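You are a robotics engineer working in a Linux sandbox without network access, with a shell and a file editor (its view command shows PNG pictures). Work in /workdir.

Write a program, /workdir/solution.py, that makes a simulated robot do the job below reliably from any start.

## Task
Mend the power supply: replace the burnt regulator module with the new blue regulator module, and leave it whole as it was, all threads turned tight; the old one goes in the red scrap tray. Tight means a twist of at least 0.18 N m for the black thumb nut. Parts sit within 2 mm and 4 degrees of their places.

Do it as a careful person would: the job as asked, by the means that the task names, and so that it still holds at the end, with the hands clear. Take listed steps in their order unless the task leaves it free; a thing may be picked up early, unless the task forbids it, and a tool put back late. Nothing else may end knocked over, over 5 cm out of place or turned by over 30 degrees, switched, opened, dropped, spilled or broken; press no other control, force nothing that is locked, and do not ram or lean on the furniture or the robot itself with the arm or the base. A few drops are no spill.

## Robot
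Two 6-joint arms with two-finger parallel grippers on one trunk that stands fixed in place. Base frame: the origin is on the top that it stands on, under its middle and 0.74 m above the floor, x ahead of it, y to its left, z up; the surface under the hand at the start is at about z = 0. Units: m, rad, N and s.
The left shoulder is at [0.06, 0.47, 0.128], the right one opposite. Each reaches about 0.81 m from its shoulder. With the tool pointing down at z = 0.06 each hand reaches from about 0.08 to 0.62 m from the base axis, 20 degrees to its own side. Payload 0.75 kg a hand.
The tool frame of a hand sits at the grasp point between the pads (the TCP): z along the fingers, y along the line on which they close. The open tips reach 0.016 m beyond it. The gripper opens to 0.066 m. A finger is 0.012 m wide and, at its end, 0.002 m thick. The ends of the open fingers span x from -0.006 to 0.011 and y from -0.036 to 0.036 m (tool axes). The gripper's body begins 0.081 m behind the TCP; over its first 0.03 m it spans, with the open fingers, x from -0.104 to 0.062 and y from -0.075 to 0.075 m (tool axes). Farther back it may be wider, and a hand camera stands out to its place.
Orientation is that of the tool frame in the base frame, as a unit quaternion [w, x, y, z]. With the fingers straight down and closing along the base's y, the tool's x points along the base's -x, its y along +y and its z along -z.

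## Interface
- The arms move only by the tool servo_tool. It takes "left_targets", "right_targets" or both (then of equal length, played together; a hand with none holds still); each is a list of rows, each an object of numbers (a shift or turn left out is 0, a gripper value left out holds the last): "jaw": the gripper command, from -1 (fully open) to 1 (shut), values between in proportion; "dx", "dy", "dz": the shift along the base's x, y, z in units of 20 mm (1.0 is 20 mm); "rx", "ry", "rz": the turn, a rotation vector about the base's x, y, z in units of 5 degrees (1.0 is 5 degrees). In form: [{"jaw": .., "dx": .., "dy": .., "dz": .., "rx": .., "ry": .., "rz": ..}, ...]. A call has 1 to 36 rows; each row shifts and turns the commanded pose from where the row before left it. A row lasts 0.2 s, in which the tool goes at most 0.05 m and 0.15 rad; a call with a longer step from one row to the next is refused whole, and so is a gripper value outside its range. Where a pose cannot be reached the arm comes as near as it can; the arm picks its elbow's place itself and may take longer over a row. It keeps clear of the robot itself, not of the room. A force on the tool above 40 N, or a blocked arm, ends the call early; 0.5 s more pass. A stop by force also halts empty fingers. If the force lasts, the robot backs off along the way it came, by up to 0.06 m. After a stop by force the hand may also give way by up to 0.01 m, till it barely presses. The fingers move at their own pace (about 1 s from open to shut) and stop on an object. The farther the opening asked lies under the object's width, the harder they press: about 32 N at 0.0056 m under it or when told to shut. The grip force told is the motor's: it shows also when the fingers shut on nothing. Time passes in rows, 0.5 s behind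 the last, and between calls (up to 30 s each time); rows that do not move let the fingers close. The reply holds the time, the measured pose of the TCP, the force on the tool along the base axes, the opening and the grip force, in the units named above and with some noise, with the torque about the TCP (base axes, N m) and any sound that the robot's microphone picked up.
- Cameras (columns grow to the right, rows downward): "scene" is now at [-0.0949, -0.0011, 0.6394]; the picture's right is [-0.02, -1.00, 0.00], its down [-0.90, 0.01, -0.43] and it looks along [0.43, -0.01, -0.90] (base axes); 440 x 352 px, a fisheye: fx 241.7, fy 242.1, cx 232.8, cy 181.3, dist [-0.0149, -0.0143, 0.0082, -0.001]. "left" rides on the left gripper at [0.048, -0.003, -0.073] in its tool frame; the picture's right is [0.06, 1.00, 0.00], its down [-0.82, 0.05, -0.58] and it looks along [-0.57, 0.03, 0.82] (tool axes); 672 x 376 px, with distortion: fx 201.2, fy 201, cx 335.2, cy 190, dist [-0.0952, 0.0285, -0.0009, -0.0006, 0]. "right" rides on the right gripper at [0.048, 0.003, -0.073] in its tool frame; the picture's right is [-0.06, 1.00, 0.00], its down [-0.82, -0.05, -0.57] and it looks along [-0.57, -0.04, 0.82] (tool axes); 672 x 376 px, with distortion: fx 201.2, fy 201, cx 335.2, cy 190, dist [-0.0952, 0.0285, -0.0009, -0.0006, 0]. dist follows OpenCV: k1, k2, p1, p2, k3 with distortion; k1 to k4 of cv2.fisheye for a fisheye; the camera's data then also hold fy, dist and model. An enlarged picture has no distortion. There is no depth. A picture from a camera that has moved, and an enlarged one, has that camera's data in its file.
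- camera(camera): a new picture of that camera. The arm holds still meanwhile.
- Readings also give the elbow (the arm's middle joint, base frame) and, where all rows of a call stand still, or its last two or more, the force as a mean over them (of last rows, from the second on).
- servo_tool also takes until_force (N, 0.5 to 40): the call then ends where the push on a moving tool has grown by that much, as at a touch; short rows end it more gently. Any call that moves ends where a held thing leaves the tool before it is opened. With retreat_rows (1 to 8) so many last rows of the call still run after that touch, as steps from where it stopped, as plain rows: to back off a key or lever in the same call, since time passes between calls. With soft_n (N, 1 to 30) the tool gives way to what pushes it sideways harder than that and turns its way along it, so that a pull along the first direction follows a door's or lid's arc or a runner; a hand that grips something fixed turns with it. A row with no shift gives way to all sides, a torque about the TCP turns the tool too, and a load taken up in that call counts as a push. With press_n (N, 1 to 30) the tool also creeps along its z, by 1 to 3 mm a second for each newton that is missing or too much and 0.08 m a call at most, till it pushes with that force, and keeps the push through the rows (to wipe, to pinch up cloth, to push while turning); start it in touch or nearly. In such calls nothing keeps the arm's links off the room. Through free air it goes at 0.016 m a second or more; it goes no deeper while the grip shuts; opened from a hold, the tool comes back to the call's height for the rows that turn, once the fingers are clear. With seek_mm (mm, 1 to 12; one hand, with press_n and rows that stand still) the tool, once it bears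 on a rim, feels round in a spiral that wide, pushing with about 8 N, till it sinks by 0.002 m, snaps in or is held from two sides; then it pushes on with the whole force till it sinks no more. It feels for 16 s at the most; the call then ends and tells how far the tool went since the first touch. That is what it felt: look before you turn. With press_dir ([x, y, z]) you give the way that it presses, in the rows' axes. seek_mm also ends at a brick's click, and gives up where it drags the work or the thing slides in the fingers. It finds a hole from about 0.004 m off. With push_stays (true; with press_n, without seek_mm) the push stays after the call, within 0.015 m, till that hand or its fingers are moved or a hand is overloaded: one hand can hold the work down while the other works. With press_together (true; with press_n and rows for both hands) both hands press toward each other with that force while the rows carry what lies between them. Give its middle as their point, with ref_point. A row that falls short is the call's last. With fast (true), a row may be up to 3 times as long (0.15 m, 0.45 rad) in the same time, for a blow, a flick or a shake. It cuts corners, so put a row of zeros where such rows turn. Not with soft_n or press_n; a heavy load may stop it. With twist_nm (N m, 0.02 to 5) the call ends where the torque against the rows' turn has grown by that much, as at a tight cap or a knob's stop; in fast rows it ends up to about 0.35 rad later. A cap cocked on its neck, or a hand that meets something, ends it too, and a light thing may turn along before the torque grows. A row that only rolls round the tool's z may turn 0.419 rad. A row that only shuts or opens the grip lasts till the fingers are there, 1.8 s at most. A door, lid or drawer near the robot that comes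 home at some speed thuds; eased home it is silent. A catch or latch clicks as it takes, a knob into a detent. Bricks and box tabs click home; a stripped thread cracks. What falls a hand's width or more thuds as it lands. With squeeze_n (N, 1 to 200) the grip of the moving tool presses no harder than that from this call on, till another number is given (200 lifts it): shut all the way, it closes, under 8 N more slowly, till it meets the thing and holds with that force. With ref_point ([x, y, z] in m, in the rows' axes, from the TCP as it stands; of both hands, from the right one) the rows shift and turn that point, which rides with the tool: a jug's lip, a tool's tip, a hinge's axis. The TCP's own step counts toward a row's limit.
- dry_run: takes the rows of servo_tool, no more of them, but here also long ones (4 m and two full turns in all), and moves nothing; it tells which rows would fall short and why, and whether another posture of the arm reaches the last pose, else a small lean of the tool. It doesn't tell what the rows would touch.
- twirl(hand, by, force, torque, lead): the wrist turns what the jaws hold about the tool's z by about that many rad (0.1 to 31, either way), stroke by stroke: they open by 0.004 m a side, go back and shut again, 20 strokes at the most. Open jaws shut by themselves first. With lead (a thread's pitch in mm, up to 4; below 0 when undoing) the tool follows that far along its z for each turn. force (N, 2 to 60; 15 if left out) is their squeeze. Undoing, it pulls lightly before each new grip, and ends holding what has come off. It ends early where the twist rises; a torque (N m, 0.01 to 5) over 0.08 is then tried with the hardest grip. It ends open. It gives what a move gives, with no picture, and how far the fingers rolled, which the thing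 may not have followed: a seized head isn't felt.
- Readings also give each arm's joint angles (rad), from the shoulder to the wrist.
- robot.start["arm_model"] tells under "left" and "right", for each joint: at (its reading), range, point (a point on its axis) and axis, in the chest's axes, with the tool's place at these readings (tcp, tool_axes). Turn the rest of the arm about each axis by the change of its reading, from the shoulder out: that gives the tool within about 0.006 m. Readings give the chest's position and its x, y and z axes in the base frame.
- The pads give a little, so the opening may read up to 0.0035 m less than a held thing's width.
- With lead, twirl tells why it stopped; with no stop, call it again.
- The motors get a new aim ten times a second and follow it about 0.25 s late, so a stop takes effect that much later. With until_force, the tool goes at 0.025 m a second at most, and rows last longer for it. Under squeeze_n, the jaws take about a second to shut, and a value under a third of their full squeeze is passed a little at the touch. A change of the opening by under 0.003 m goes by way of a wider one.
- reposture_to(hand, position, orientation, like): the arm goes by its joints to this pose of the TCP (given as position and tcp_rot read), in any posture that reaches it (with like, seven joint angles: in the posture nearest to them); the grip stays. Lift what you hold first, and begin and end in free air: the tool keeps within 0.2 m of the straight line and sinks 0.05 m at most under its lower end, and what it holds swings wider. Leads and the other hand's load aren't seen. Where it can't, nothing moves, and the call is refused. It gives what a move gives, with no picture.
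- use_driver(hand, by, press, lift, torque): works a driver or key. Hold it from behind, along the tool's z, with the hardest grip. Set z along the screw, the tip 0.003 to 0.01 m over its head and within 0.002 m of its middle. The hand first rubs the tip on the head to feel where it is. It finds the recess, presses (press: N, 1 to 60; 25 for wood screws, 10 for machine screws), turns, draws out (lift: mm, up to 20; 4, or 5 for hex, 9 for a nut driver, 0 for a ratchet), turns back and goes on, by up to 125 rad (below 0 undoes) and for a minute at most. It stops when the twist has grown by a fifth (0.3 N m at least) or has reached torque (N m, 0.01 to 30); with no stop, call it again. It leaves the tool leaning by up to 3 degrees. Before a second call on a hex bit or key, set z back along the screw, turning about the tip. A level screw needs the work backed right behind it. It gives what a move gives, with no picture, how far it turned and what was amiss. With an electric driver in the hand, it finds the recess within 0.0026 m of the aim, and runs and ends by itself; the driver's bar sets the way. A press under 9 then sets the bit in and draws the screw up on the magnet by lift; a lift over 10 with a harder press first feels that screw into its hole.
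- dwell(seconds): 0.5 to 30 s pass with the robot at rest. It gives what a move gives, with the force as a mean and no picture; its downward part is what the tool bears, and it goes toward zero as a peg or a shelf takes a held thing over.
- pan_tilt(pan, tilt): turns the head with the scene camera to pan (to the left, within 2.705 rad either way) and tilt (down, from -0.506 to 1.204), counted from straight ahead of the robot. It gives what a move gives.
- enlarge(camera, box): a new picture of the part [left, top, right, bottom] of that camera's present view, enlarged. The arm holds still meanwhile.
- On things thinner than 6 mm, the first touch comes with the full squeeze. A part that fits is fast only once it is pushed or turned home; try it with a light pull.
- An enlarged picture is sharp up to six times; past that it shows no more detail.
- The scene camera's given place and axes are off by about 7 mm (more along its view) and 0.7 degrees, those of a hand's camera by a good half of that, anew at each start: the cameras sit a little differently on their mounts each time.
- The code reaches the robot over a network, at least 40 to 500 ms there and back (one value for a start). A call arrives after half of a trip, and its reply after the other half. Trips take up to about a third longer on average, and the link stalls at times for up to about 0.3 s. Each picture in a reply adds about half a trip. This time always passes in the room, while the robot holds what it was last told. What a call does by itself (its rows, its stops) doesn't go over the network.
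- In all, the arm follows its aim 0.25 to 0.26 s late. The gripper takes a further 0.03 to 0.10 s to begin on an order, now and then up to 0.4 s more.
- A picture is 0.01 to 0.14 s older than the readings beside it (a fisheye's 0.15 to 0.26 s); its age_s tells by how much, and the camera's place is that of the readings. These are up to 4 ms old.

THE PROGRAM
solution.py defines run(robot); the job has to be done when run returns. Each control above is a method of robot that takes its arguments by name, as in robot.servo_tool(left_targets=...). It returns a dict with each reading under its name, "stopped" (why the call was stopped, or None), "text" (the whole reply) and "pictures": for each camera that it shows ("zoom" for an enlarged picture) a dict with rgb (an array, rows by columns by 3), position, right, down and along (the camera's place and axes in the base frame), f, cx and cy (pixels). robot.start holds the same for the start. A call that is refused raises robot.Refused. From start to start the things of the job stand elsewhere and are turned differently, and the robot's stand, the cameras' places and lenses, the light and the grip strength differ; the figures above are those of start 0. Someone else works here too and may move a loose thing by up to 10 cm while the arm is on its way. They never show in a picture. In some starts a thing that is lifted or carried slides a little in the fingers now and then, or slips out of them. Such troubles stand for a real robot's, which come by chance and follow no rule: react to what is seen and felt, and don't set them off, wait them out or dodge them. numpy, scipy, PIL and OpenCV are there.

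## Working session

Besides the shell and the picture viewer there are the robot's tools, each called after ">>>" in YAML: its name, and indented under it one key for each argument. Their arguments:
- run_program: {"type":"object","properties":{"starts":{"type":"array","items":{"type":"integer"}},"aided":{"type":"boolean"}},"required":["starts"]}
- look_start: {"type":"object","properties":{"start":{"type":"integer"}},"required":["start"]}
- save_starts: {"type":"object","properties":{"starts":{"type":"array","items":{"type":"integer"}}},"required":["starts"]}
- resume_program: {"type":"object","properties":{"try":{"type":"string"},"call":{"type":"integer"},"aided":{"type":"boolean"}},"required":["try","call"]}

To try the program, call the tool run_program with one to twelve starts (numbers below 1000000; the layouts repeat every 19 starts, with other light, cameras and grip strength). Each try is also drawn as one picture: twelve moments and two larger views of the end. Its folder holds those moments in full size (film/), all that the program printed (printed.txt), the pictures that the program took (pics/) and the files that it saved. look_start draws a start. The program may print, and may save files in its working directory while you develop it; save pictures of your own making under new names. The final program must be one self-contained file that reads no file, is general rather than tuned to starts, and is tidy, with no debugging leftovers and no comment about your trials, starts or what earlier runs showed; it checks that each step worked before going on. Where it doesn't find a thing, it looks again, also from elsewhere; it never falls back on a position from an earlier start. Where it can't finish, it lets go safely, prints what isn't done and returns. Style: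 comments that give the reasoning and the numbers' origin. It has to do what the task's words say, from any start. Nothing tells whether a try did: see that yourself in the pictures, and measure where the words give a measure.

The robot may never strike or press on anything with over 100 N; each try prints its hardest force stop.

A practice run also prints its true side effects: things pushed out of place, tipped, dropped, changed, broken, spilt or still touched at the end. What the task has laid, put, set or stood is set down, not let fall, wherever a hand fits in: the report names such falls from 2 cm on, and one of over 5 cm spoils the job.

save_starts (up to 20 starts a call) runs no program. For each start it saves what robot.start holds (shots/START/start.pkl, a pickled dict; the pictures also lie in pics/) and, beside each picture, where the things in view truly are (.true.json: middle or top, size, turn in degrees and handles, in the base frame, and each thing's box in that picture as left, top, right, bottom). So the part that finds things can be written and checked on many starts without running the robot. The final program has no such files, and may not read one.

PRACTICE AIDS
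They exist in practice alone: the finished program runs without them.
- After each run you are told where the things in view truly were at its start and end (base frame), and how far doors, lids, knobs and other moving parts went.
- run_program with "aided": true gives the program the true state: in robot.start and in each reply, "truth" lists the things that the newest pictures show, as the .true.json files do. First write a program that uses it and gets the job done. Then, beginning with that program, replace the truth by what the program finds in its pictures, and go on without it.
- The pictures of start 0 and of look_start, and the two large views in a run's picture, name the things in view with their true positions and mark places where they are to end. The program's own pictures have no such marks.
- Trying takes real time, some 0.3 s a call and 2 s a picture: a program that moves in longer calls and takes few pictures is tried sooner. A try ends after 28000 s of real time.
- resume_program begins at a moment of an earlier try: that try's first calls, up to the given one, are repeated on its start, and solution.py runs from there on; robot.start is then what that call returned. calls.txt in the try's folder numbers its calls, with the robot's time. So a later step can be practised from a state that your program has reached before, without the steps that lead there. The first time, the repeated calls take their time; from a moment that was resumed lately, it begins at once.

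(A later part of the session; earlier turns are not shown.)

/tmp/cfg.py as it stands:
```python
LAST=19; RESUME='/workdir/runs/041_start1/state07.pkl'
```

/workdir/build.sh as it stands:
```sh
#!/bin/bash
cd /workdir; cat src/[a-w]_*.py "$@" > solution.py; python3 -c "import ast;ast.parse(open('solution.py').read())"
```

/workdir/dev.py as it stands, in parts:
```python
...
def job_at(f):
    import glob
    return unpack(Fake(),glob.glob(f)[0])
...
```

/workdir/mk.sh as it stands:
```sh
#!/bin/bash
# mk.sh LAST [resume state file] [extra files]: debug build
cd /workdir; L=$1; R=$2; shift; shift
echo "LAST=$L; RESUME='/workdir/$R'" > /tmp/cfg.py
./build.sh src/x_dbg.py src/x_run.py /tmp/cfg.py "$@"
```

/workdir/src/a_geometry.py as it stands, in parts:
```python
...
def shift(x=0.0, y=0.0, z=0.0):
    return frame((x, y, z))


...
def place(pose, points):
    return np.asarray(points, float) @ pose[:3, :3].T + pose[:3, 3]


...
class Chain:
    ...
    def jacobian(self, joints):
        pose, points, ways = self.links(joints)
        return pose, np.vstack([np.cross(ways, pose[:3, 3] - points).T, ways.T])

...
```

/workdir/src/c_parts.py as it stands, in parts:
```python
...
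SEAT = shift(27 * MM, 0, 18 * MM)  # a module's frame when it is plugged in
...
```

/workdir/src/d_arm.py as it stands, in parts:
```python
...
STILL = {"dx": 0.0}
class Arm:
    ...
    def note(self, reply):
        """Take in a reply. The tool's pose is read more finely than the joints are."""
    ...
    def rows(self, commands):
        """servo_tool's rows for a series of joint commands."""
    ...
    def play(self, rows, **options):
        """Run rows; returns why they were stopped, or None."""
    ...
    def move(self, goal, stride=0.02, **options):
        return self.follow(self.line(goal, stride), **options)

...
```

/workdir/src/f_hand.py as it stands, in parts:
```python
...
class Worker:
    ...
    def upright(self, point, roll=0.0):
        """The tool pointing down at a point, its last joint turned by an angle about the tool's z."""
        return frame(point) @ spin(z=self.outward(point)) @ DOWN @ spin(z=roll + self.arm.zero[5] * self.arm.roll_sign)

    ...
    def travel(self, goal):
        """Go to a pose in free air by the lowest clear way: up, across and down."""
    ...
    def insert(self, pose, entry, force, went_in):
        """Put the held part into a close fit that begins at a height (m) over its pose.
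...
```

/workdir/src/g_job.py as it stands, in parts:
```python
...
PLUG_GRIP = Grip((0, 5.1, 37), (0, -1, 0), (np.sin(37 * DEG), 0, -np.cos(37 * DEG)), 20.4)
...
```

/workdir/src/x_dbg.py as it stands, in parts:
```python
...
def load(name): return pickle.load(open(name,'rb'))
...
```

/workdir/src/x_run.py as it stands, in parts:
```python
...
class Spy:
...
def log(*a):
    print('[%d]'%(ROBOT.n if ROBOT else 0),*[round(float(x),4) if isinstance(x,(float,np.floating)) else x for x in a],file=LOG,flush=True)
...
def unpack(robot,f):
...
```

>>> resume_program:
  try: "041_start1"
  call: 380
  aided: true

```text
start 1: the program ran to its end; ended at 1338 s after 436 calls; force stops 0; side effects: none; picture: runs/047_start1/film.png
truly, at the start (base frame, m): power supply chassis middle [0.377, 0.088, 0.042], turned -28.0 degrees; power supply cover middle [0.377, 0.088, 0.053], turned -28.0 degrees; blue regulator module middle [0.22, 0.002, 0.01], turned -169.0 degrees; black thumb nut middle [0.325, 0.115, 0.079], turned -28.0 degrees; black thumb nut middle [0.428, 0.061, 0.079], turned -28.0 degrees; red scrap tray top [0.408, 0.271, 0.004], turned 64.0 degrees; serial card middle [0.298, -0.127, 0.044], turned -90.0 degrees; video card middle [0.266, -0.127, 0.044], turned -90.0 degrees; processor card middle [0.33, -0.127, 0.044], turned -90.0 degrees; memory card middle [0.234, -0.127, 0.044], turned -90.0 degrees; sound card middle [0.362, -0.127, 0.044], turned -90.0 degrees; program card middle [0.394, -0.127, 0.044], turned -90.0 degrees; pink card holder middle [0.315, -0.127, 0.018], turned -90.0 degrees; spacer sleeve middle [0.452, -0.078, 0.046], turned 90.0 degrees; pink module holder middle [0.285, 0.265, 0.011], turned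 -90.0 degrees; spacer sleeve middle [0.452, -0.124, 0.046], turned 90.0 degrees
truly, at the end (base frame, m): power supply chassis middle [0.374, 0.093, 0.042], turned -26.0 degrees; power supply cover middle [0.385, 0.354, 0.061], turned -22.0 degrees; blue regulator module middle [0.401, 0.085, 0.042], turned -26.0 degrees; black thumb nut middle [0.232, 0.058, 0.007], turned -58.0 degrees; black thumb nut middle [0.233, 0.139, 0.007], turned -89.0 degrees; burnt regulator module middle [0.416, 0.256, 0.022], turned -155.0 degrees; red scrap tray top [0.408, 0.271, 0.004], turned 64.0 degrees; spacer sleeve middle [0.452, -0.078, 0.046], turned 90.0 degrees; holding bar middle [0.34, -0.423, 0.018], turned -90.0 degrees; red scrap tray middle [0.408, 0.271, 0.014], turned -116.0 degrees; power supply leaflet middle [0.62, 0.239, 0.133], turned -85.0 degrees; pink bar rest middle [0.34, -0.423, 0.007], turned -90.0 degrees; pink module holder middle [0.285, 0.265, 0.011], turned -90.0 degrees; program card middle [0.394, -0.127, 0.044], turned -90.0 degrees; spacer sleeve middle [0.452, -0.124, 0.046], turned 90.0 degrees; sound card middle [0.362, -0.127, 0.044], turned -90.0 degrees
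trouble: the new module is not where it was
looking for the new module again
trouble: the cover slipped out of the fingers
looking for the cover again
trouble: no clear way for the hand
trouble: no clear way for the hand
trouble: no clear way for the hand
trouble: no clear way for the hand
trouble: no clear way for the hand
FAILED 8 put the cover on 816 Trouble('gave up')
```

```bash
cd /workdir; ./S 047; ./L 047 | grep -a "down\|hover\|=====\|seated\|nut \|TROUBLE\|cover on\|twist\|!!" | grep -av "truth\|fit \|grasp" | head -230
```

```text
## 047_start1
[391] TROUBLE the new module is not where it was 5 [ line 1933, in plug_new_module, luti, line 1327, in take, n.py, line 1301, in reach_for, i, line 1280, in confirm]
[642] !! servo_tool [heard: snap] None
[673] !! servo_tool [heard: thud] stopped in row 12 (left hand): the held thing left the tool; the commanded pose is now the measured one
[673] TROUBLE the cover slipped out of the fingers 8 [y, line 1970, in put_cover_on, ti, line 1247, in locate, i, line 1237, in inspect, ti, line 1080, in travel, soluti,
[732] TROUBLE no clear way for the hand 6 [y, line 1958, in put_cover_on, ti, line 1254, in locate, n.py, line 1254, in <genexpr>, i, line 1237, in inspect, ti, line 1079
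[753] TROUBLE no clear way for the hand 6 [y, line 1958, in put_cover_on, ti, line 1254, in locate, n.py, line 1254, in <genexpr>, i, line 1237, in inspect, ti, line 1079
[774] TROUBLE no clear way for the hand 6 [y, line 1958, in put_cover_on, ti, line 1254, in locate, n.py, line 1254, in <genexpr>, i, line 1237, in inspect, ti, line 1079
[795] TROUBLE no clear way for the hand 6 [y, line 1958, in put_cover_on, ti, line 1254, in locate, n.py, line 1254, in <genexpr>, i, line 1237, in inspect, ti, line 1079
[816] TROUBLE no clear way for the hand 6 [y, line 1958, in put_cover_on, ti, line 1254, in locate, n.py, line 1254, in <genexpr>, i, line 1237, in inspect, ti, line 1079
[380] ===== 7 plug the new module in 0 cpu 0.5257
[391] TROUBLE the new module is not where it was 5 [' line 1933, in plug_new_module', 'lution.py", line 1327, in take', 'n.py", line 1301, in reach_for', 'ion.py", line 1280, in confirm']
[458] down [ 0.19 0.31 7.13 0.09 -0.01 0.1 ] [-0.1 -0.4 2.3] 1.9194
[459] down [ 0.49 -0.69 5.2 -0.02 -0.06 0.35] [ 0.4 -0.7 2.7] 2.4466
[460] down [ 0.17 -0.49 3.67 -0.17 0.02 0.09] [ 0.3 -1.5 3. ] 2.972
[461] down [ 0.21 -0.39 1.05 -0.23 -0.14 0.1 ] [ 1.2 -1.4 3.5] 3.4394
[462] down [ 0.38 0.11 -1.5 -0.02 -0.04 -0.16] [ 0.4 -1.7 2.7] 2.7769
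[463] down [-0.27 -0.2 -2.01 -0.1 0.19 -0.38] [0.7 0.7 7.8] 6.8041
[464] down [-0.3 -0.5 -2.12 -0.14 0.3 -0.02] [-0.8 1.8 16.7] 14.8117
[514] hover 0 0 [ 0.5 0.08 19.6 -0.53 -0.04 0.25] -2.9508
[515] down [ 0.79 -0.11 20.12 -0.68 -0.26 0.25] [-0.2 0.3 -1.1] -1.4167
[516] down [ 1.21 -1.03 20.67 -0.75 -0.38 -0.02] [-0.4 0.3 0.1] -0.1155
[517] down [ 0.43 -1.56 20.09 -0.91 -0.1 -0.12] [-1.2 3.5 -0.6] -0.6527
[518] down [ 0.96 -1.55 20.39 -0.94 -0.21 -0.1 ] [-0.1 -0.8 1. ] 0.7481
[519] down [ 1.43 -1.33 20.08 -0.75 -0.39 -0.02] [-1.1 2. 1.2] 1.0911
[520] down [ 1.19 -1.33 18.08 -0.7 -0.17 -0.04] [-0.3 0.6 1.5] 1.1619
[521] down [ 0.33 -0.51 13.61 -0.18 0.39 -0.17] [-3.2 3.8 0. ] -0.232
[522] down [ 0.75 -0.37 12.84 -0.06 0.2 0.15] [-0.6 -0.2 2.6] 2.2914
[523] down [ 2.07 -0.74 10.38 -0.09 -0.36 -0.02] [ 1.8 -0.4 3. ] 2.8335
[524] down [-0.07 -0.55 7.83 -0.13 0.31 0.14] [0.6 0.6 2. ] 2.1907
[525] down [ 0. -0.82 6.94 0.15 -0.09 -0.23] [-0.8 0. 5.2] 4.9621
[526] down [-0.21 -1. 6.42 -0.04 -0.33 -0.12] [-5.4 2.6 11.7] 10.417
[527] down [ 0.08 -0.92 6.26 -0.08 -0.34 -0.4 ] [-5.2 3.1 14. ] 12.8478
[535] hover 0 0 [ 0.57 -0.75 17.81 -0.7 -0.52 0.02] -3.2049
[536] down [ 1.01 -1.47 18.42 -0.91 -0.46 -0.06] [-2.1 3.2 -1.9] -1.918
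[537] down [ 1.44 -1.57 18.83 -0.93 -0.57 -0.04] [ 0. 0.4 -0.1] -0.2502
[538] down [ 1.8 -1.46 19.07 -0.99 -0.69 0.08] [-0.6 1. 0.5] 0.4309
[539] down [ 2.15 -1.35 19.31 -0.89 -0.87 0. ] [-0.1 1.8 0.7] 0.7948
[540] down [ 1.99 -1.47 19.06 -0.99 -0.69 0.08] [-1.5 2.2 1.7] 1.2422
[541] down [ 0.98 -0.54 17.51 -0.59 -0.38 0.17] [-1.1 2.4 -0.2] -0.1513
[542] down [ 1.51 -0.44 16.23 -0.59 -0.39 0.18] [-0.6 0.3 2. ] 1.7108
[543] down [ 0.17 -0.14 13.61 -0.17 0.05 -0.11] [-0.8 1.7 1.6] 1.6084
[544] down [-0.28 -0.31 9.51 0.14 0.22 -0.13] [0.1 1.2 1.1] 1.0414
[545] down [-0.29 -0.4 7.64 0.03 0.21 -0.16] [ 0.7 -0.6 3.2] 3.1072
[546] down [-0.3 -0.75 6.58 0.26 -0.31 -0.02] [-1. 2.8 5.2] 4.9553
[547] down [-0.28 -0.67 6.2 0.25 -0.16 -0.29] [-3.2 3.5 9.2] 8.5833
[548] down [-0.42 -0.48 5.95 0.13 -0.01 -0.23] [-5.4 4.1 11.6] 10.1736
[549] down [ 0.41 -1.08 5.43 -0.47 -0.46 -0.11] [-5.1 3.7 14.6] 13.335
[563] hover 0.0 1.6 [ 0.51 -0.9 15.38 -0.84 -0.41 -0.12] -1.8291
[564] down [ 0.83 -1.31 16.11 -1.14 -0.61 -0.06] [ 0.8 -1.7 -2.8] -2.5267
[565] down [ 1.38 -1.21 16.54 -1.18 -0.76 -0.07] [ 1.1 -2.3 -0.4] -0.4029
[566] down [ 0.76 -1.22 16.11 -1.29 -0.59 0.01] [ 1. -0.7 0. ] 0.2666
[567] down [ 0.96 -0.59 15.93 -0.94 -0.53 0.11] [-0.9 2.6 -1.3] -1.3902
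[568] down [ 1.2 -1. 16.22 -1.04 -0.62 -0.02] [-0.6 0.2 0.2] -0.1329
[569] down [ 0.89 -0.59 15.61 -0.77 -0.43 0.02] [-1. 2.9 1.4] 1.2464
[570] down [ 0.76 -0.59 13.97 -0.77 -0.42 0.05] [-0.4 3.3 0.2] -0.0256
[571] down [-0.26 0.66 9.29 -0.03 0.22 0.09] [-2.7 4.6 0.9] 0.4729
[572] down [ 0.08 0.77 8.47 -0.01 0.18 0.35] [-0.9 2.6 2.3] 1.7968
[573] down [ 0.92 -0.34 7.19 0.23 -0.32 -0.25] [-0.6 2.5 6.4] 6.0395
[574] down [ 0.95 -0.84 7.19 -0.13 -0.23 0.13] [-0.3 -0.8 5.5] 5.3093
[575] down [ 1.15 -1.67 6.95 -0.23 -0.4 -0.4 ] [-0.3 0.1 9.6] 9.488
[576] down [ 1.19 -1.99 6.68 -0.66 -0.47 -0.28] [ 1.4 -1.6 10.7] 11.2973
[577] down [ 1.01 -1.99 6.59 -0.83 -0.41 -0.08] [ 1.2 -1.3 10.2] 10.995
[578] down [ 0.91 -1.68 6.62 -0.55 -0.5 -0.24] [ 1.5 -3.4 12.5] 13.4108
[587] hover 0.0 -1.6 [ 0.29 -0.63 14.37 -0.73 -0.2 -0.23] 0.1944
[588] down [ 0.84 -0.94 14.74 -0.94 -0.46 -0.15] [-0.3 -2. 1.6] 1.4587
[589] down [ 0.69 1.11 12.08 -0.38 -0.29 0.17] [-2.8 5.5 0.1] -0.2868
[590] down [ 1.34 1.33 10.58 -0.21 -0.35 0.36] [-0.8 1.5 1.4] 1.0119
[591] down [ 1.34 0.53 7.26 -0.05 -0.16 0.01] [-2.3 4.9 2.7] 2.2958
[592] down [ 1.53 0.43 7.18 -0.11 -0.11 0.25] [-3.9 4.5 4.7] 3.8584
[593] down [ 1.73 0.13 7.08 -0.11 -0.11 0.25] [-2.8 5. 6.7] 6.0788
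[594] down [ 1.59 -0.17 6.91 0.11 -0.31 -0.15] [-2. 1.6 8.8] 8.3606
[595] down [ 1.62 -0.37 6.8 -0.04 -0.29 -0.08] [ 0.2 0.4 10.9] 10.8053
[596] down [ 1.77 -0.88 6.77 -0.13 -0.72 -0.05] [-1.1 1.8 12.8] 12.3396
[597] down [ 2.02 -0.9 6.67 -0.35 -0.39 -0.3 ] [ 1. 2.1 15.1] 15.1527
[598] down [ 1.86 -0.9 6.51 -0.6 -0.33 0.12] [ 3.1 0.5 15.4] 15.9399
[607] hover 1.3856 0.8 [ 0.77 -1.03 16.25 -1.01 -0.44 0.01] 0.3946
[608] down [ 1.35 -0.92 16.43 -1.15 -0.56 0.35] [-1.5 2. 0.8] 0.5959
[609] down [ 1.9 -1.21 16.19 -1.07 -0.71 0.41] [ 0.7 -1.7 3.6] 3.582
[610] down [ 1.81 -0.9 12.95 -0.91 -0.5 0.45] [ 0.6 -1.4 2.3] 2.2621
[611] down [ 0.47 -0.28 8.33 -0.3 0.01 0.08] [-1.7 3.1 1.9] 1.7085
[612] down [ 0.8 -0.07 7.69 -0.24 -0.02 0.23] [0.2 1.2 2. ] 1.8836
[613] down [ 0.8 -0.07 7.27 -0.16 -0.02 0.01] [-2.2 3. 4.5] 4.2123
[614] down [ 0.91 -0.16 7.11 -0.1 -0.05 0.16] [-2. 0.2 6.6] 6.556
[615] down [ 1.16 -0.47 6.93 -0.26 -0.46 0.05] [-1.1 -0.6 9. ] 8.8392
[616] down [ 1.26 -0.46 6.71 -0.32 -0.59 0.17] [ 0.3 -0.4 11.6] 11.873
[617] down [ 1.09 -0.67 6.34 -0.22 -0.47 -0.06] [-2. 4. 16.9] 16.7967
[630] hover -1.3856 -0.8 [ 0.46 -0.83 15. -0.73 -0.42 -0.25] 1.9152
[631] down [ 0.63 -0.62 14.23 -0.64 -0.33 -0.12] [-1.1 1.9 0.6] 0.6025
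[632] down [ 0.68 -0.21 12.98 -0.5 -0.37 -0.18] [-0.7 -1.1 2.9] 2.692
[633] down [ 0.68 0.2 10.16 -0.31 -0.02 -0.17] [-0.3 0. 1.8] 1.8392
[634] down [ 1.28 0.51 7.86 -0.21 -0.08 -0.12] [-0.5 -0.6 1.9] 1.6896
[635] down [ 0.98 0.53 6.3 -0.07 0.03 -0.07] [-1.9 1.6 3.9] 3.5799
[636] down [ 0.72 0.63 5.58 0.14 0.12 -0.27] [-3. 6.1 5.4] 5.0286
[637] down [ 1. 0.24 5.35 0.22 -0.03 -0.21] [-5.9 7. 10.4] 8.9429
[638] down [ 1.36 -0.24 5.48 0.22 -0.35 -0.05] [-5.7 4.5 12.1] 10.6175
[639] down [ 1.74 -0.55 5.2 -0.12 -0.73 0.02] [-4.5 5.7 14.9] 13.4501
[640] down [ 1.77 -0.46 3.62 -0.31 -0.41 0.05] [-1.1 3.2 11. ] 10.2198
[641] down [ 1.73 -0.37 2.97 -0.39 -0.27 -0. ] [ 1.2 2.9 11.6] 11.4299
[642] !! servo_tool ['heard: snap'] None
[642] down [ 1.35 -0.25 0. -0.33 -0.19 0.27] [ 3.5 -1.2 9.2] 9.5705
[649] seated [ 1.31 -0.75 -0.16 0.16 0.48 -0.15]
[649] ===== 8 put the cover on 1041.0 cpu 20.926
[673] !! servo_tool ['heard: thud'] stopped in row 12 (left hand): the held thing left the tool; the commanded pose is now the measured one
[673] TROUBLE the cover slipped out of the fingers 8 ['y", line 1970, in put_cover_on', 'tion.py", line 1247, in locate', 'ion.py", line 1237, in inspect', 'tion.py", line 1080, in travel', 
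[732] TROUBLE no clear way for the hand 6 ['y", line 1958, in put_cover_on', 'tion.py", line 1254, in locate', 'n.py", line 1254, in <genexpr>', 'ion.py", line 1237, in inspect', 'tion.py", 
[753] TROUBLE no clear way for the hand 6 ['y", line 1958, in put_cover_on', 'tion.py", line 1254, in locate', 'n.py", line 1254, in <genexpr>', 'ion.py", line 1237, in inspect', 'tion.py", 
[774] TROUBLE no clear way for the hand 6 ['y", line 1958, in put_cover_on', 'tion.py", line 1254, in locate', 'n.py", line 1254, in <genexpr>', 'ion.py", line 1237, in inspect', 'tion.py", 
[795] TROUBLE no clear way for the hand 6 ['y", line 1958, in put_cover_on', 'tion.py", line 1254, in locate', 'n.py", line 1254, in <genexpr>', 'ion.py", line 1237, in inspect', 'tion.py", 
[816] TROUBLE no clear way for the hand 6 ['y", line 1958, in put_cover_on', 'tion.py", line 1254, in locate', 'n.py", line 1254, in <genexpr>', 'ion.py", line 1237, in inspect', 'tion.py", 
```

```bash
cd /workdir && ./L 047 490 | head -24; cat > t36.py <<'E'
from dev import *
K=load('runs/047_start1/klog.pkl'); job=job_at('runs/047_start1/state08.pkl'); ch=job.arm.chain
# find by force
i0=[i for i,k in enumerate(K) if np.allclose(k[2],[-0.2,0.3,-1.1])][0]
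ref=K[i0][1]
for i in range(i0-9,i0+24):
    c,q,F,M,_,_=K[i]; J=ch.jacobian(q)[1]
    print(i-i0+515,'c',np.round((c-ref)*1e3,1),'q',np.round((q-ref)*1e3,1),'tau',J.T@np.r_[F,M])
print(ref,ch.jacobian(ref)[1])
E
python3 t36.py
```

```text
[491] fit the chassis 311 0.84 0.78 [ 0.32 -0.87 -0.04 -0.09 -0.01 0.08]
[491] truth the chassis [361.99 92.39 41.3 ] off [-12.01 -0.61 -0.7 ] yaw -26.0
[494] fit the new module 202 0.87 0.59 [ 0.33 0.01 -0.04 0.02 -0.43 0.02]
[494] in hand the new module [ 2.64 -0.14 6.09 -1.12 1.59 -0.99]
[494] truth the new module [391.01 85.31 53.39] off [-12.99 -0.69 -0.61] yaw -26.0
[496] fit the chassis 323 0.81 0.63 [ 0.36 -0.03 0.19 -0.11 -0.09 -0.06]
[496] truth the chassis [362.27 92.44 41.48] off [-11.73 -0.56 -0.52] yaw -26.0
[499] fit the new module 201 0.86 0.62 [ 0.18 0. -0.12 0.04 -0.16 0.02]
[499] in hand the new module [ 2.62 -0.14 6.23 -1.02 1.71 -0.95]
[499] truth the new module [387.57 84.39 57.14] off [-12.43 -0.61 -0.86] yaw -26.0
[514] hover 0 0 [ 0.5 0.08 19.6 -0.53 -0.04 0.25] -2.9508
[515] down [ 0.79 -0.11 20.12 -0.68 -0.26 0.25] [-0.2 0.3 -1.1] -1.4167
[516] down [ 1.21 -1.03 20.67 -0.75 -0.38 -0.02] [-0.4 0.3 0.1] -0.1155
[517] down [ 0.43 -1.56 20.09 -0.91 -0.1 -0.12] [-1.2 3.5 -0.6] -0.6527
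[518] down [ 0.96 -1.55 20.39 -0.94 -0.21 -0.1 ] [-0.1 -0.8 1. ] 0.7481
[519] down [ 1.43 -1.33 20.08 -0.75 -0.39 -0.02] [-1.1 2. 1.2] 1.0911
[520] down [ 1.19 -1.33 18.08 -0.7 -0.17 -0.04] [-0.3 0.6 1.5] 1.1619
[521] down [ 0.33 -0.51 13.61 -0.18 0.39 -0.17] [-3.2 3.8 0. ] -0.232
[522] down [ 0.75 -0.37 12.84 -0.06 0.2 0.15] [-0.6 -0.2 2.6] 2.2914
[523] down [ 2.07 -0.74 10.38 -0.09 -0.36 -0.02] [ 1.8 -0.4 3. ] 2.8335
[524] down [-0.07 -0.55 7.83 -0.13 0.31 0.14] [0.6 0.6 2. ] 2.1907
[525] down [ 0. -0.82 6.94 0.15 -0.09 -0.23] [-0.8 0. 5.2] 4.9621
[526] down [-0.21 -1. 6.42 -0.04 -0.33 -0.12] [-5.4 2.6 11.7] 10.417
[527] down [ 0.08 -0.92 6.26 -0.08 -0.34 -0.4 ] [-5.2 3.1 14. ] 12.8478
506 c [  4.2 -30.   -8.  -11.    6.    3.2] q [  3.1   4.6   2.4 -10.7  -6.8   5.9] tau [ 0.14  1.53  1.07  0.15  0.07 -0.01]
507 c [  3.3 -30.   -7.8 -11.2   2.4   6.9] q [ 3.1  4.1  2.1 -9.7 -6.1  4.7] tau [ 0.39  0.76 -0.03  0.05 -0.21 -0.  ]
508 c [  2.3 -30.   -7.7 -11.4   1.8   8.6] q [  0.6   2.8   3.1 -16.9 -10.1  17.2] tau [ 0.62  0.44 -0.58  0.   -0.4  -0.02]
509 c [  4.9 -30.   -9.1  -5.5   7.9  -1.2] q [  2.    1.8   4.2 -11.9  -3.9   8.8] tau [ 0.54  1.01 -0.43  0.   -0.41 -0.02]
510 c [  2.2 -30.  -10.1  -3.2   2.1  -3.6] q [ 1.4  1.3  3.   1.3 -5.8 -3.9] tau [ 0.23  1.22  1.01  0.15  0.07 -0.01]
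511 c [  1.8 -30.  -10.3 -10.3   0.4   3.1] q [  2.4   1.7   2.4 -10.5  -9.1   6.8] tau [ 0.54  0.86  0.72  0.12  0.13 -0.05]
512 c [  1.2 -30.  -11.6  -5.5   6.1  -1.5] q [ 0.6  0.8  2.4 -4.7 -5.1 -2.5] tau [ 0.16  1.12  0.62  0.11  0.14 -0.01]
513 c [  1.4 -30.  -12.3  -8.    2.4   3.2] q [  0.8   0.7   1.6 -12.9  -8.4  15.3] tau [-0.02  1.4   1.32  0.18  0.3   0.  ]
514 c [  1.7 -30.  -14.1  -0.2   9.2  -8.4] q [-0.3  1.  -1.6  7.1  3.2 -6.9] tau [-0.01  1.47  1.83  0.19  0.48 -0.04]
515 c [  1.7 -24.9 -14.1  -0.2   9.2  -8.4] q [0. 0. 0. 0. 0. 0.] tau [-0.12  0.71  0.66  0.12  0.3   0.04]
516 c [  1.7 -19.8 -14.1  -0.2   9.2  -8.4] q [-0.3  0.5 -1.8  0.1 -2.8 -4.3] tau [-0.06  0.06  0.2   0.05  0.19  0.04]
517 c [  1.7 -14.7 -14.1  -0.2   9.2  -8.4] q [ -0.7   0.7  -1.4   9.4  -6.1 -11. ] tau [-0.53  0.33  1.23  0.04  0.54 -0.03]
518 c [  1.7  -9.6 -14.1  -0.2   9.2  -8.4] q [-1.2  0.8 -1.8  6.4 -6.6 -9.1] tau [ 0.22 -0.37 -0.41 -0.01 -0.06 -0.  ]
519 c [  1.7  -4.5 -14.1  -0.2   9.2  -8.4] q [-0.3  2.6 -2.6 -1.3 -3.9 -2.8] tau [-0.19 -0.55  0.24  0.04  0.23  0.03]
520 c [  1.7   0.6 -14.1  -0.2   9.2  -8.4] q [-1.1  6.  -1.8  2.2 -6.5 -4.8] tau [-0.16 -0.58 -0.19 -0.03  0.17  0.02]
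521 c [  1.7   5.7 -14.1  -0.2   9.2  -8.4] q [ -2.3  13.5  -1.6  13.7  -5.1 -17.4] tau [0.11 0.12 1.46 0.2  0.58 0.  ]
522 c [  1.7  10.8 -14.1  -0.2   9.2  -8.4] q [-0.4 16.5 -2.3  1.9 -2.1 -2.7] tau [ 0.2  -1.15 -0.74 -0.03 -0.04  0.03]
523 c [  4.9  13.8  -2.1 -14.   -1.    5.4] q [ -0.2  22.4   2.5 -24.2 -13.9  18.7] tau [-0.67 -1.42 -1.35 -0.25 -0.09  0.02]
524 c [  6.   15.9   2.7 -14.7  -4.4   9.6] q [  0.6  24.3   4.9  -9.4 -14.3  13.6] tau [-0.36 -1.09 -0.76 -0.2  -0.12 -0.03]
525 c [  6.5  19.7   7.9 -28.5 -11.2  22. ] q [  2.8  26.6   6.8 -23.6 -16.7  19.2] tau [ 0.25 -2.48 -1.62 -0.14 -0.24  0.03]
526 c [  3.7  23.   12.5 -35.6 -17.8  33. ] q [  4.7  26.9  10.9 -37.7 -21.4  36.5] tau [ 1.16 -5.2  -2.17 -0.08  0.04  0.02]
527 c [  1.9  26.8  14.9 -35.3 -22.3  34.9] q [  2.6  26.3  12.7 -35.7 -26.6  30.1] tau [ 0.96 -6.42 -2.97 -0.39 -0.02 -0.09]
528 c [  3.  -33.4 -25.3  14.   28.7 -25.5] q [  2.7  10.4  -3.9   7.5   9.9 -14.7] tau [ 0.21  2.44  1.88  0.25  0.23 -0.04]
529 c [  3.  -38.5 -29.2  22.   35.9 -35.1] q [  1.5   4.3  -7.6  21.8  17.7 -30.7] tau [-0.03  2.02  1.3   0.19  0.13  0.02]
530 c [  3.  -38.5 -29.2  22.   35.9 -35.1] q [  1.1   2.9  -7.   20.5  15.8 -29.7] tau [-0.    1.8   1.02  0.19  0.03  0.04]
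531 c [  4.3 -34.    8.7 -46.5 -15.5  44.3] q [  0.9   3.3  14.6 -36.6 -29.   44.3] tau [ 0.36  0.45 -1.51 -0.12 -0.78  0.01]
532 c [  7.5 -34.    1.8 -43.6  -7.7  37.2] q [  4.1   2.5  15.4 -37.  -17.7  36.2] tau [ 0.03  1.39  0.68  0.08  0.06 -0.02]
533 c [  4.5 -34.    1.4 -42.9 -14.7  37.3] q [  3.5   1.1  16.3 -38.  -24.1  37.8] tau [-0.04  1.83  1.65  0.17  0.36 -0.03]
534 c [  3.7 -34.   -0.3 -40.  -10.8  34.4] q [  3.3   1.6  13.8 -37.4 -20.3  37.8] tau [ 0.22  1.6   1.46  0.18  0.35 -0.04]
535 c [  3.7 -28.9  -0.3 -40.  -10.8  34.4] q [  1.7   1.7  11.5 -31.6 -23.1  32.1] tau [-0.1   0.96  1.75  0.21  0.52 -0.  ]
536 c [  3.7 -23.8  -0.3 -40.  -10.8  34.4] q [  1.6   1.6  10.9 -34.6 -23.1  34.2] tau [-0.18  0.13  0.2   0.01  0.16  0.01]
537 c [  3.7 -18.7  -0.3 -40.  -10.8  34.4] q [  1.7   1.5  11.2 -39.9 -23.2  40.7] tau [-0.06 -0.22  0.17  0.05  0.11  0.02]
538 c [  3.7 -13.6  -0.3 -40.  -10.8  34.4] q [  1.9   1.5  11.3 -45.1 -22.7  42.4] tau [-0.45 -0.4   0.13 -0.    0.13  0.03]
[ 1.01  0.26  1.86 -0.64  0.51 -2.08] [[-0.39 -0.02 -0.17 -0.08  0.01 -0.  ]
 [-0.32  0.03  0.27 -0.02  0.19 -0.  ]
 [-0.   -0.5  -0.36 -0.05 -0.07 -0.  ]
 [ 0.    0.85  0.85 -0.46  0.84 -0.54]
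 [ 0.    0.53  0.53  0.72  0.16  0.3 ]
 [-1.    0.    0.    0.52  0.51  0.79]]
```

```bash
cd /workdir && cat > src/x_e41.py <<'E'
def run(robot):
    global ROBOT,LOG
    LOG=open('log.txt','w'); ROBOT=robot=Spy(robot); job=unpack(robot,RESUME); arm=job.arm
    def rep(c):
        pose=arm.chain.pose(c); x,y,z,w=Rotation.from_matrix(pose[:3,:3]).as_quat().tolist(); arm.command=c
        arm.note(robot.reposture_to(hand='left',position=pose[:3,3].tolist(),orientation=[w,x,y,z],like=np.insert(c,2,0).tolist()))
    e1=np.eye(6)[1]
    for T in (shift(z=0.04)@job.chassis.pose@SEAT@PLUG_GRIP.pose, job.upright(place(job.chassis.pose,(0,0,.15)))):
        job.travel(shift(z=0.03)@T); job.move(T,0.006); q0=arm.reading; P0=arm.pose; c0=arm.command
        def rec(tag):
            J=arm.chain.jacobian(arm.reading)[1]; q=arm.reading-q0; lat=J@(q*(1,0,1,1,1,1))
            log(tag,round(arm.reply['t'],1),np.round(q*1e3,1),'other',np.round(lat[:3]*1e3,2),'tau',J.T@np.r_[arm.force,arm.torque])
        log('posture',q0)
        for k in range(4): arm.play([STILL]*2); rec('still')
        for tw in (0.009,0.022):
            for k in range(6): arm.play(arm.rows([c0-tw*e1,c0])+[STILL]); rec('twitch%g'%tw)
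        for k in range(5): rep(c0); rec('rep')
        for k in range(1,5): rep(c0+0.005*k*e1); rec('rep down')
        rep(c0-0.05*e1); rep(c0); rec('back')
        for k in range(1,6): c=c0+0.005*k*e1; arm.play(arm.rows([c-0.022*e1,c])+[STILL]); rec('tw down')
        for k in range(3):
            arm.play(arm.rows([c0-0.05*e1,c0-0.025*e1,c0])+[STILL]); rec('back')
            arm.play(arm.rows([c0+0.02*e1])+[STILL]); rec('one step')
E
./mk.sh 19 runs/047_start1/state08.pkl src/x_e41.py
```

```text
(no output)
```

>>> resume_program:
  try: "047_start1"
  call: 649
  aided: true

```text
start 1: the program ran to its end; ended at 1148 s after 80 calls; force stops 0; side effects: none; picture: runs/048_start1/film.png
truly, at the start (base frame, m): power supply chassis middle [0.377, 0.088, 0.042], turned -28.0 degrees; power supply cover middle [0.377, 0.088, 0.053], turned -28.0 degrees; blue regulator module middle [0.22, 0.002, 0.01], turned -169.0 degrees; black thumb nut middle [0.325, 0.115, 0.079], turned -28.0 degrees; black thumb nut middle [0.428, 0.061, 0.079], turned -28.0 degrees; red scrap tray top [0.408, 0.271, 0.004], turned 64.0 degrees; serial card middle [0.298, -0.127, 0.044], turned -90.0 degrees; video card middle [0.266, -0.127, 0.044], turned -90.0 degrees; processor card middle [0.33, -0.127, 0.044], turned -90.0 degrees; memory card middle [0.234, -0.127, 0.044], turned -90.0 degrees; sound card middle [0.362, -0.127, 0.044], turned -90.0 degrees; program card middle [0.394, -0.127, 0.044], turned -90.0 degrees; pink card holder middle [0.315, -0.127, 0.018], turned -90.0 degrees; spacer sleeve middle [0.452, -0.078, 0.046], turned 90.0 degrees; pink module holder middle [0.285, 0.265, 0.011], turned -90.0 degrees; spacer sleeve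 middle [0.452, -0.124, 0.046], turned 90.0 degrees
truly, at the end (base frame, m): power supply chassis middle [0.374, 0.093, 0.042], turned -26.0 degrees; power supply cover middle [0.394, 0.439, 0.044], turned -27.0 degrees; blue regulator module middle [0.4, 0.086, 0.045], turned -26.0 degrees; black thumb nut middle [0.232, 0.058, 0.007], turned -58.0 degrees; black thumb nut middle [0.233, 0.139, 0.007], turned -89.0 degrees; burnt regulator module middle [0.416, 0.257, 0.022], turned -155.0 degrees; red scrap tray top [0.408, 0.271, 0.004], turned 64.0 degrees; spacer sleeve middle [0.452, -0.078, 0.046], turned 90.0 degrees; red scrap tray middle [0.408, 0.271, 0.014], turned -116.0 degrees; pink module holder middle [0.285, 0.265, 0.011], turned -90.0 degrees; sound card middle [0.362, -0.127, 0.044], turned -90.0 degrees; program card middle [0.394, -0.127, 0.044], turned -90.0 degrees; processor card middle [0.33, -0.127, 0.044], turned -90.0 degrees; spacer sleeve middle [0.452, -0.124, 0.046], turned 90.0 degrees; serial card middle [0.298, -0.127, 0.044], turned -90.0 degrees; video card middle [0.266, -0.127, 0.044], turned -90.0 degrees
```

```bash
cd /workdir; ./L 048
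```

```text
[649] travel 4 7 18
[651] posture [ 1. 0.23 1.84 -0.62 0.52 -2.11]
[652] still 1046.8 [ 0.3 0.8 -0.4 1.8 2.2 -1.7] other [-0.19 0.19 -0.11] tau [ 0.13 -1.47 -1.67 -0.21 -0.41 -0.03]
[653] still 1047.9 [0.3 1.6 0.3 0.2 1. 0.1] other [-0.18 0.17 -0.22] tau [ 0.17 -1.54 -1.27 -0.1 -0.25 0.04]
[654] still 1049.1 [ 0.5 2.6 -0.8 2.6 3.6 -2.2] other [-0.27 0.26 -0.11] tau [-0.22 -1.13 -0.66 -0.1 0.05 0.02]
[655] still 1050.3 [ 0.2 3. 0.8 0.7 1.8 -0.2] other [-0.27 0.45 -0.47] tau [ 0.12 -1.48 -1.18 -0.07 -0.22 0.05]
[656] twitch0.009 1051.6 [ 0.7 3.5 3. -1.5 -0.6 1. ] other [-0.66 0.44 -1.02] tau [ 0.09 -0.34 0.26 0.04 0.2 -0.01]
[657] twitch0.009 1052.9 [ 0.1 3.1 5.2 -3.9 -6.5 4.2] other [-0.57 0.15 -1.26] tau [-0.17 -0.8 -0.89 -0.2 -0.11 -0.04]
[658] twitch0.009 1054.3 [ 0.4 3.2 6.5 -15.4 -5.1 13.2] other [ 0.02 0.84 -1.27] tau [-0.53 -0.7 -0.31 -0.05 0.05 0.06]
[659] twitch0.009 1055.6 [ 1.8 3.9 5.3 -15.7 2. 12.6] other [-0.25 1.43 -1.32] tau [-0.2 -0.96 -0.78 -0.1 -0.01 0.03]
[660] twitch0.009 1057.0 [ 1.6 4.1 7.4 -12. -2.9 11.5] other [-0.86 1.03 -1.94] tau [-0.12 -0.74 -0.58 -0.19 -0.03 -0.07]
[661] twitch0.009 1058.3 [ 0.3 4.9 6.5 -5. 0.3 6.3] other [-0.75 1.72 -2.2 ] tau [-0.59 -0.11 1.42 0.08 0.76 -0.01]
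[662] twitch0.022 1059.7 [ 1.3 5.8 6.7 -3.4 -5. 3.2] other [-1.34 0.4 -1.95] tau [ 0.02 0.34 1.25 0.15 0.49 -0.01]
[663] twitch0.022 1061.1 [ 0.7 6.4 5.9 -12.3 -2.7 8.8] other [-0.23 0.98 -1.37] tau [ 0.05 -0.58 -0.01 0.04 0.15 0.04]
[664] twitch0.022 1062.4 [ 2.5 6.6 4.9 -10.3 0.8 12.5] other [-0.92 0.78 -1.36] tau [-0.78 -0.32 0.54 -0.1 0.61 -0.02]
[665] twitch0.022 1063.8 [ 1. 6.4 5. -0.9 -4.7 -1.3] other [-1.13 0.09 -1.46] tau [-0.11 -0.56 0.34 0.08 0.23 0.04]
[666] twitch0.022 1065.1 [ 1.5 5.3 7.7 -16.1 -6.3 11.1] other [-0.56 0.6 -1.6 ] tau [-0.19 -0.83 -0.4 -0.06 0.07 0.02]
[667] twitch0.022 1066.5 [ 0.8 6.9 5.2 -1.6 -4.4 1.5] other [-1.02 0.28 -1.53] tau [ 0.04 -0.76 -0.45 -0.04 0.04 0.01]
[668] rep 1067.4 [ 2. 6.4 6.3 -8.2 4.1 3.4] other [-1.12 1.89 -2.24] tau [-0.47 0.37 1.53 0.08 0.71 -0.03]
[669] rep 1068.4 [ 1.9 6.5 5.4 -7.3 4.7 2.3] other [-1.02 1.79 -2. ] tau [-0.72 0.47 1.35 0.06 0.62 -0. ]
[670] rep 1069.4 [ 2.3 7. 4.1 -7.6 6.1 4.5] other [-0.91 1.58 -1.57] tau [-0.51 0.5 1.71 0.16 0.73 0.01]
[671] rep 1070.3 [ 2.4 7.1 3.6 -7.3 6.5 4.2] other [-0.91 1.48 -1.43] tau [-0.05 0.09 1.19 0.14 0.49 -0.01]
[672] rep 1071.3 [ 2.6 7.5 3.3 -7.6 6.5 4.6] other [-0.91 1.37 -1.33] tau [-0.26 -0.08 0.73 0.02 0.36 -0.02]
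[673] rep down 1072.2 [ 2.9 7.5 3.4 -11.5 6. 8. ] other [-0.7 1.27 -1.11] tau [-0.21 -0.32 0.2 0.02 0.29 0.03]
[674] rep down 1073.2 [ 2.3 8.4 1.9 -1.1 10.6 0.6] other [-1.1 1.75 -1.43] tau [-0.45 -0.04 1.56 0.06 0.76 -0.06]
[675] rep down 1074.2 [ 1.5 12.5 1.5 -3.5 8.1 -1.2] other [-0.54 1.47 -0.96] tau [-0.64 -0.67 0.47 -0. 0.56 0.05]
[676] rep down 1075.2 [ 2.1 21.1 0.7 1.8 15. -4.3] other [-1.13 2.27 -1.42] tau [-0.95 0.02 2.02 0.07 1.09 -0. ]
[678] back 1077.2 [ 2.2 -2.5 -1.4 0.9 12. -2.5] other [-0.73 1.14 -0.44] tau [-0.35 -0.58 0.19 -0.04 0.41 0. ]
[679] tw down 1078.6 [ 1.5 2.1 -0.6 2.4 8.9 -8.5] other [-0.68 0.97 -0.56] tau [-0.05 -0.38 0.38 -0.02 0.35 -0.04]
[680] tw down 1079.9 [ 2.3 10.6 -0.6 1. 11.3 -7.5] other [-0.88 1.21 -0.66] tau [-0.11 0.35 1.86 0.17 0.79 -0.05]
[681] tw down 1081.3 [ 2.3 15. -3.3 4. 14.3 -5.7] other [-0.73 1.01 -0.04] tau [-0. 0.09 1.52 0.17 0.69 -0.03]
[682] tw down 1082.6 [ 2.6 20.1 -1.9 5.3 11.3 -8.7] other [-1.15 0.69 -0.37] tau [ 0.13 -0.21 1.17 0.15 0.61 -0.01]
[683] tw down 1083.9 [ 2.1 27.4 -3.6 -8.3 13.1 1.6] other [0.5 1. 0.85] tau [-0.55 -0.59 0.49 -0.01 0.56 0.01]
[684] back 1085.5 [ 2.2 2.2 -2.8 -0.3 8.4 -4.2] other [-0.38 0.16 0.43] tau [ 0.31 -0.74 0.03 0.08 0.21 0.02]
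[685] one step 1086.6 [ 3.3 22.9 -2.8 -6.4 11.1 3.4] other [-0.28 0.42 0.58] tau [-0.55 -0.72 0.95 0.06 0.71 0.02]
[686] back 1088.2 [ 1.4 5.4 -3.9 3.8 6.1 -11.3] other [-0.25 -0.39 0.82] tau [0.07 0.03 0.58 0.14 0.34 0.05]
[687] one step 1089.3 [ 1.8 23.2 -4.6 4.9 13.3 -13.7] other [-0.4 0.61 0.49] tau [-0.68 0.16 1.79 0.12 0.89 0.01]
[688] back 1090.9 [ 2.6 6.6 -6.9 -9.2 14.9 1.1] other [0.88 0.39 1.97] tau [-0.09 -0.37 0.25 0.05 0.23 0.02]
[689] one step 1092.1 [ 2.9 21.5 -5.7 -3.1 17.6 -4.2] other [0.08 0.96 1.04] tau [-0.27 0.35 1.55 0.1 0.79 -0.03]
[689] travel 4 30 14
[691] posture [ 0.9 0.45 1.19 0.01 1.44 -0. ]
[692] still 1102.4 [ 0.5 0.2 1.3 -1.9 -0.6 0.7] other [-0. 0.2 -0.41] tau [ 0.09 -1.59 -1.55 0.06 -0.39 0.01]
[693] still 1103.6 [ 0.4 0.1 3.8 -1.8 -3.1 0.5] other [-0. 0.3 -1.16] tau [ 0.17 -1.15 -0.97 0.1 -0.13 -0.03]
[694] still 1104.7 [-0.1 1.3 2.8 -1. -1.4 2.7] other [-0.02 0.43 -0.87] tau [-0.72 -0.84 -0.69 -0.28 -0.07 0. ]
[695] still 1105.9 [-0. 0.3 5.8 -1. -3.4 2.7] other [-0.21 0.61 -1.76] tau [-0.02 -0.47 -0.33 -0.02 0.04 -0.03]
[696] twitch0.009 1107.2 [ 0.4 1.9 6.2 -3.8 -6.4 3.4] other [ 0.37 0.44 -1.87] tau [ 0.28 -0.25 0.5 0.09 0.46 -0.01]
[697] twitch0.009 1108.5 [-0.1 2.8 4.9 -1.9 -2.3 0.9] other [-0.05 0.76 -1.49] tau [-0.14 -0.26 -0.14 -0.14 0.11 -0.01]
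[698] twitch0.009 1109.9 [-1.1 1.6 7.5 -0. -4.6 -0.3] other [-0.03 0.94 -2.29] tau [ 0.44 -0.5 -0.11 0.17 0.26 0.02]
[699] twitch0.009 1111.3 [-1.3 2.4 6.3 -0. -4.1 -0.5] other [ 0.16 0.85 -1.9 ] tau [-0.51 -0.81 -0.55 -0.24 0.06 -0.01]
[700] twitch0.009 1112.7 [ -1.3 3.9 12.1 -1.8 -10.6 -0.3] other [ 0.43 1.09 -3.63] tau [ 0.06 -1.35 -1.93 0.1 -0.86 0.03]
[701] twitch0.009 1114.1 [ -1.3 4. 12.7 -1.8 -11.3 -0.3] other [ 0.42 1.09 -3.8 ] tau [-0.39 -0.46 -0.91 -0.12 -0.45 -0.01]
[702] twitch0.022 1115.4 [ -1.4 2.5 16. -2.8 -10.4 -0.3] other [ 0.04 1.98 -4.86] tau [ 0.05 0.54 1.03 0.08 0.69 -0.03]
[703] twitch0.022 1116.7 [-1.3 2.6 15.3 0.8 -7.2 -1.5] other [-0.86 1.88 -4.68] tau [ 0.45 0.68 2.59 0.11 1.73 -0.01]
[704] twitch0.022 1118.1 [ -0.7 2.9 14. -3.9 -10.7 6.8] other [ 0.24 1.48 -4.24] tau [ 0.01 -0.53 -0.99 -0.02 -0.47 -0. ]
[705] twitch0.022 1119.4 [-1.2 3.6 13.5 -0.3 -8.1 5.9] other [-0.37 1.49 -4.09] tau [ 0.24 0.55 1.13 0.05 0.56 -0.01]
[706] twitch0.022 1120.8 [ -0.9 2.4 15.9 -3.9 -12.1 6.6] other [ 0.24 1.67 -4.79] tau [-0.51 -0.03 0.48 -0.15 0.37 0. ]
[707] twitch0.022 1122.1 [-1.3 3.7 13.9 0.6 -6.9 5.7] other [-0.68 1.69 -4.23] tau [ 0.14 1.01 1.95 -0.01 1.02 -0.03]
[708] rep 1123.0 [-1.5 4. 13.5 0.6 -6.7 5.5] other [-0.58 1.69 -4.11] tau [ 0.11 0.21 1.25 -0. 0.92 0.02]
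[709] rep 1124.0 [-1.6 4.2 12.8 0.6 -6.2 5.4] other [-0.48 1.7 -3.9 ] tau [-0.28 0.24 1.3 -0.1 0.94 0.03]
[710] rep 1124.9 [-1.7 4.7 11.9 0.6 -5.9 5.3] other [-0.39 1.6 -3.63] tau [ 0.2 0.44 1.5 0.03 1.01 -0.01]
[711] rep 1125.9 [-1.8 5. 11.2 0.6 -5.4 5.2] other [-0.29 1.61 -3.43] tau [-0.22 0.24 1.1 -0.12 0.79 -0.01]
[712] rep 1126.8 [-1.7 5.3 10.8 0.6 -5.2 5.3] other [-0.29 1.51 -3.28] tau [-0.06 0.91 1.47 -0.04 0.75 0.03]
[713] rep down 1127.8 [ -2.1 4.8 15. 0.7 -13.6 6.6] other [ 0.31 1.12 -4.51] tau [ 0.48 -1.4 -1.58 0.12 -0.51 -0.02]
[714] rep down 1128.8 [ -2. 4.6 16.3 0.7 -14.7 6.8] other [ 0.2 1.12 -4.88] tau [ 0.07 -1.12 -1.01 0. -0.28 -0. ]
[715] rep down 1129.7 [-2.1 14. 14.3 1.4 -6.8 4.8] other [-0.61 1.96 -4.34] tau [-0.41 0.55 2.22 -0.19 1.48 -0.01]
[716] rep down 1130.7 [-1.8 14.9 14.5 0.4 -9.7 7. ] other [-0.22 1.57 -4.37] tau [-0.2 -0.92 -0.35 -0.06 0.26 0.03]
[718] back 1132.7 [-1.8 -5.8 14.4 -1.9 -7.7 5.5] other [-0.03 2.1 -4.39] tau [-0.18 -0.64 0.08 -0.08 0.49 0.03]
[719] tw down 1134.1 [ -2. -3.1 15.7 -1.9 -11.7 5.3] other [ 0.32 1.77 -4.76] tau [-0.76 -1.13 -0.94 -0.35 -0.1 -0.01]
[720] tw down 1135.5 [ -1.9 2.7 17.3 -1. -17.3 5.2] other [ 0.63 1.09 -5.18] tau [-0.47 -1.02 -1.17 -0.24 -0.36 0.01]
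[721] tw down 1136.8 [ -1.8 8.1 19.7 -1.3 -11.7 5.4] other [-0.46 2.39 -5.96] tau [ 0.43 -0.26 0.89 0.21 0.98 0.01]
[722] tw down 1138.1 [-2. 14.7 15.1 -2.3 -6.5 5.3] other [-0.22 2.57 -4.59] tau [-0.1 -0.78 -0.01 -0.08 0.48 0.02]
[723] tw down 1139.5 [-1.8 18.3 17.5 -2.4 -8. 5.5] other [-0.47 2.72 -5.3 ] tau [-0.02 -0.36 0.75 -0.03 0.86 0.03]
[724] back 1141.0 [ -1.4 -0.2 17. -3.9 -10.6 6.1] other [ 0.07 2.23 -5.17] tau [-0.28 -0.28 0.13 -0.07 0.34 -0.01]
[725] one step 1142.2 [ -2.1 12.8 17.6 -2.2 -11.6 5.2] other [ 0.09 2.25 -5.32] tau [-0.33 0.11 1.1 -0.12 0.89 0. ]
[726] back 1143.7 [-1.4 -0.6 15.5 -2. -9.5 5.9] other [-0.12 1.91 -4.71] tau [ 0.04 -0.43 0.11 0.1 0.41 0.04]
[727] one step 1144.9 [-1.9 14.3 17. -0.5 -9. 5.2] other [-0.52 2.27 -5.16] tau [ 0.38 0.37 1.56 0.16 1.09 -0.03]
[728] back 1146.5 [-1.5 2.4 15.1 -2.1 -7.7 5.8] other [-0.26 2.17 -4.6 ] tau [0.34 1.18 2.65 0.15 1.58 0.01]
[729] one step 1147.6 [-1.7 18.4 11.6 -1.4 -5. 5.5] other [-0.15 2.01 -3.54] tau [ 0.13 0.38 1.54 0.06 1.08 -0. ]
```

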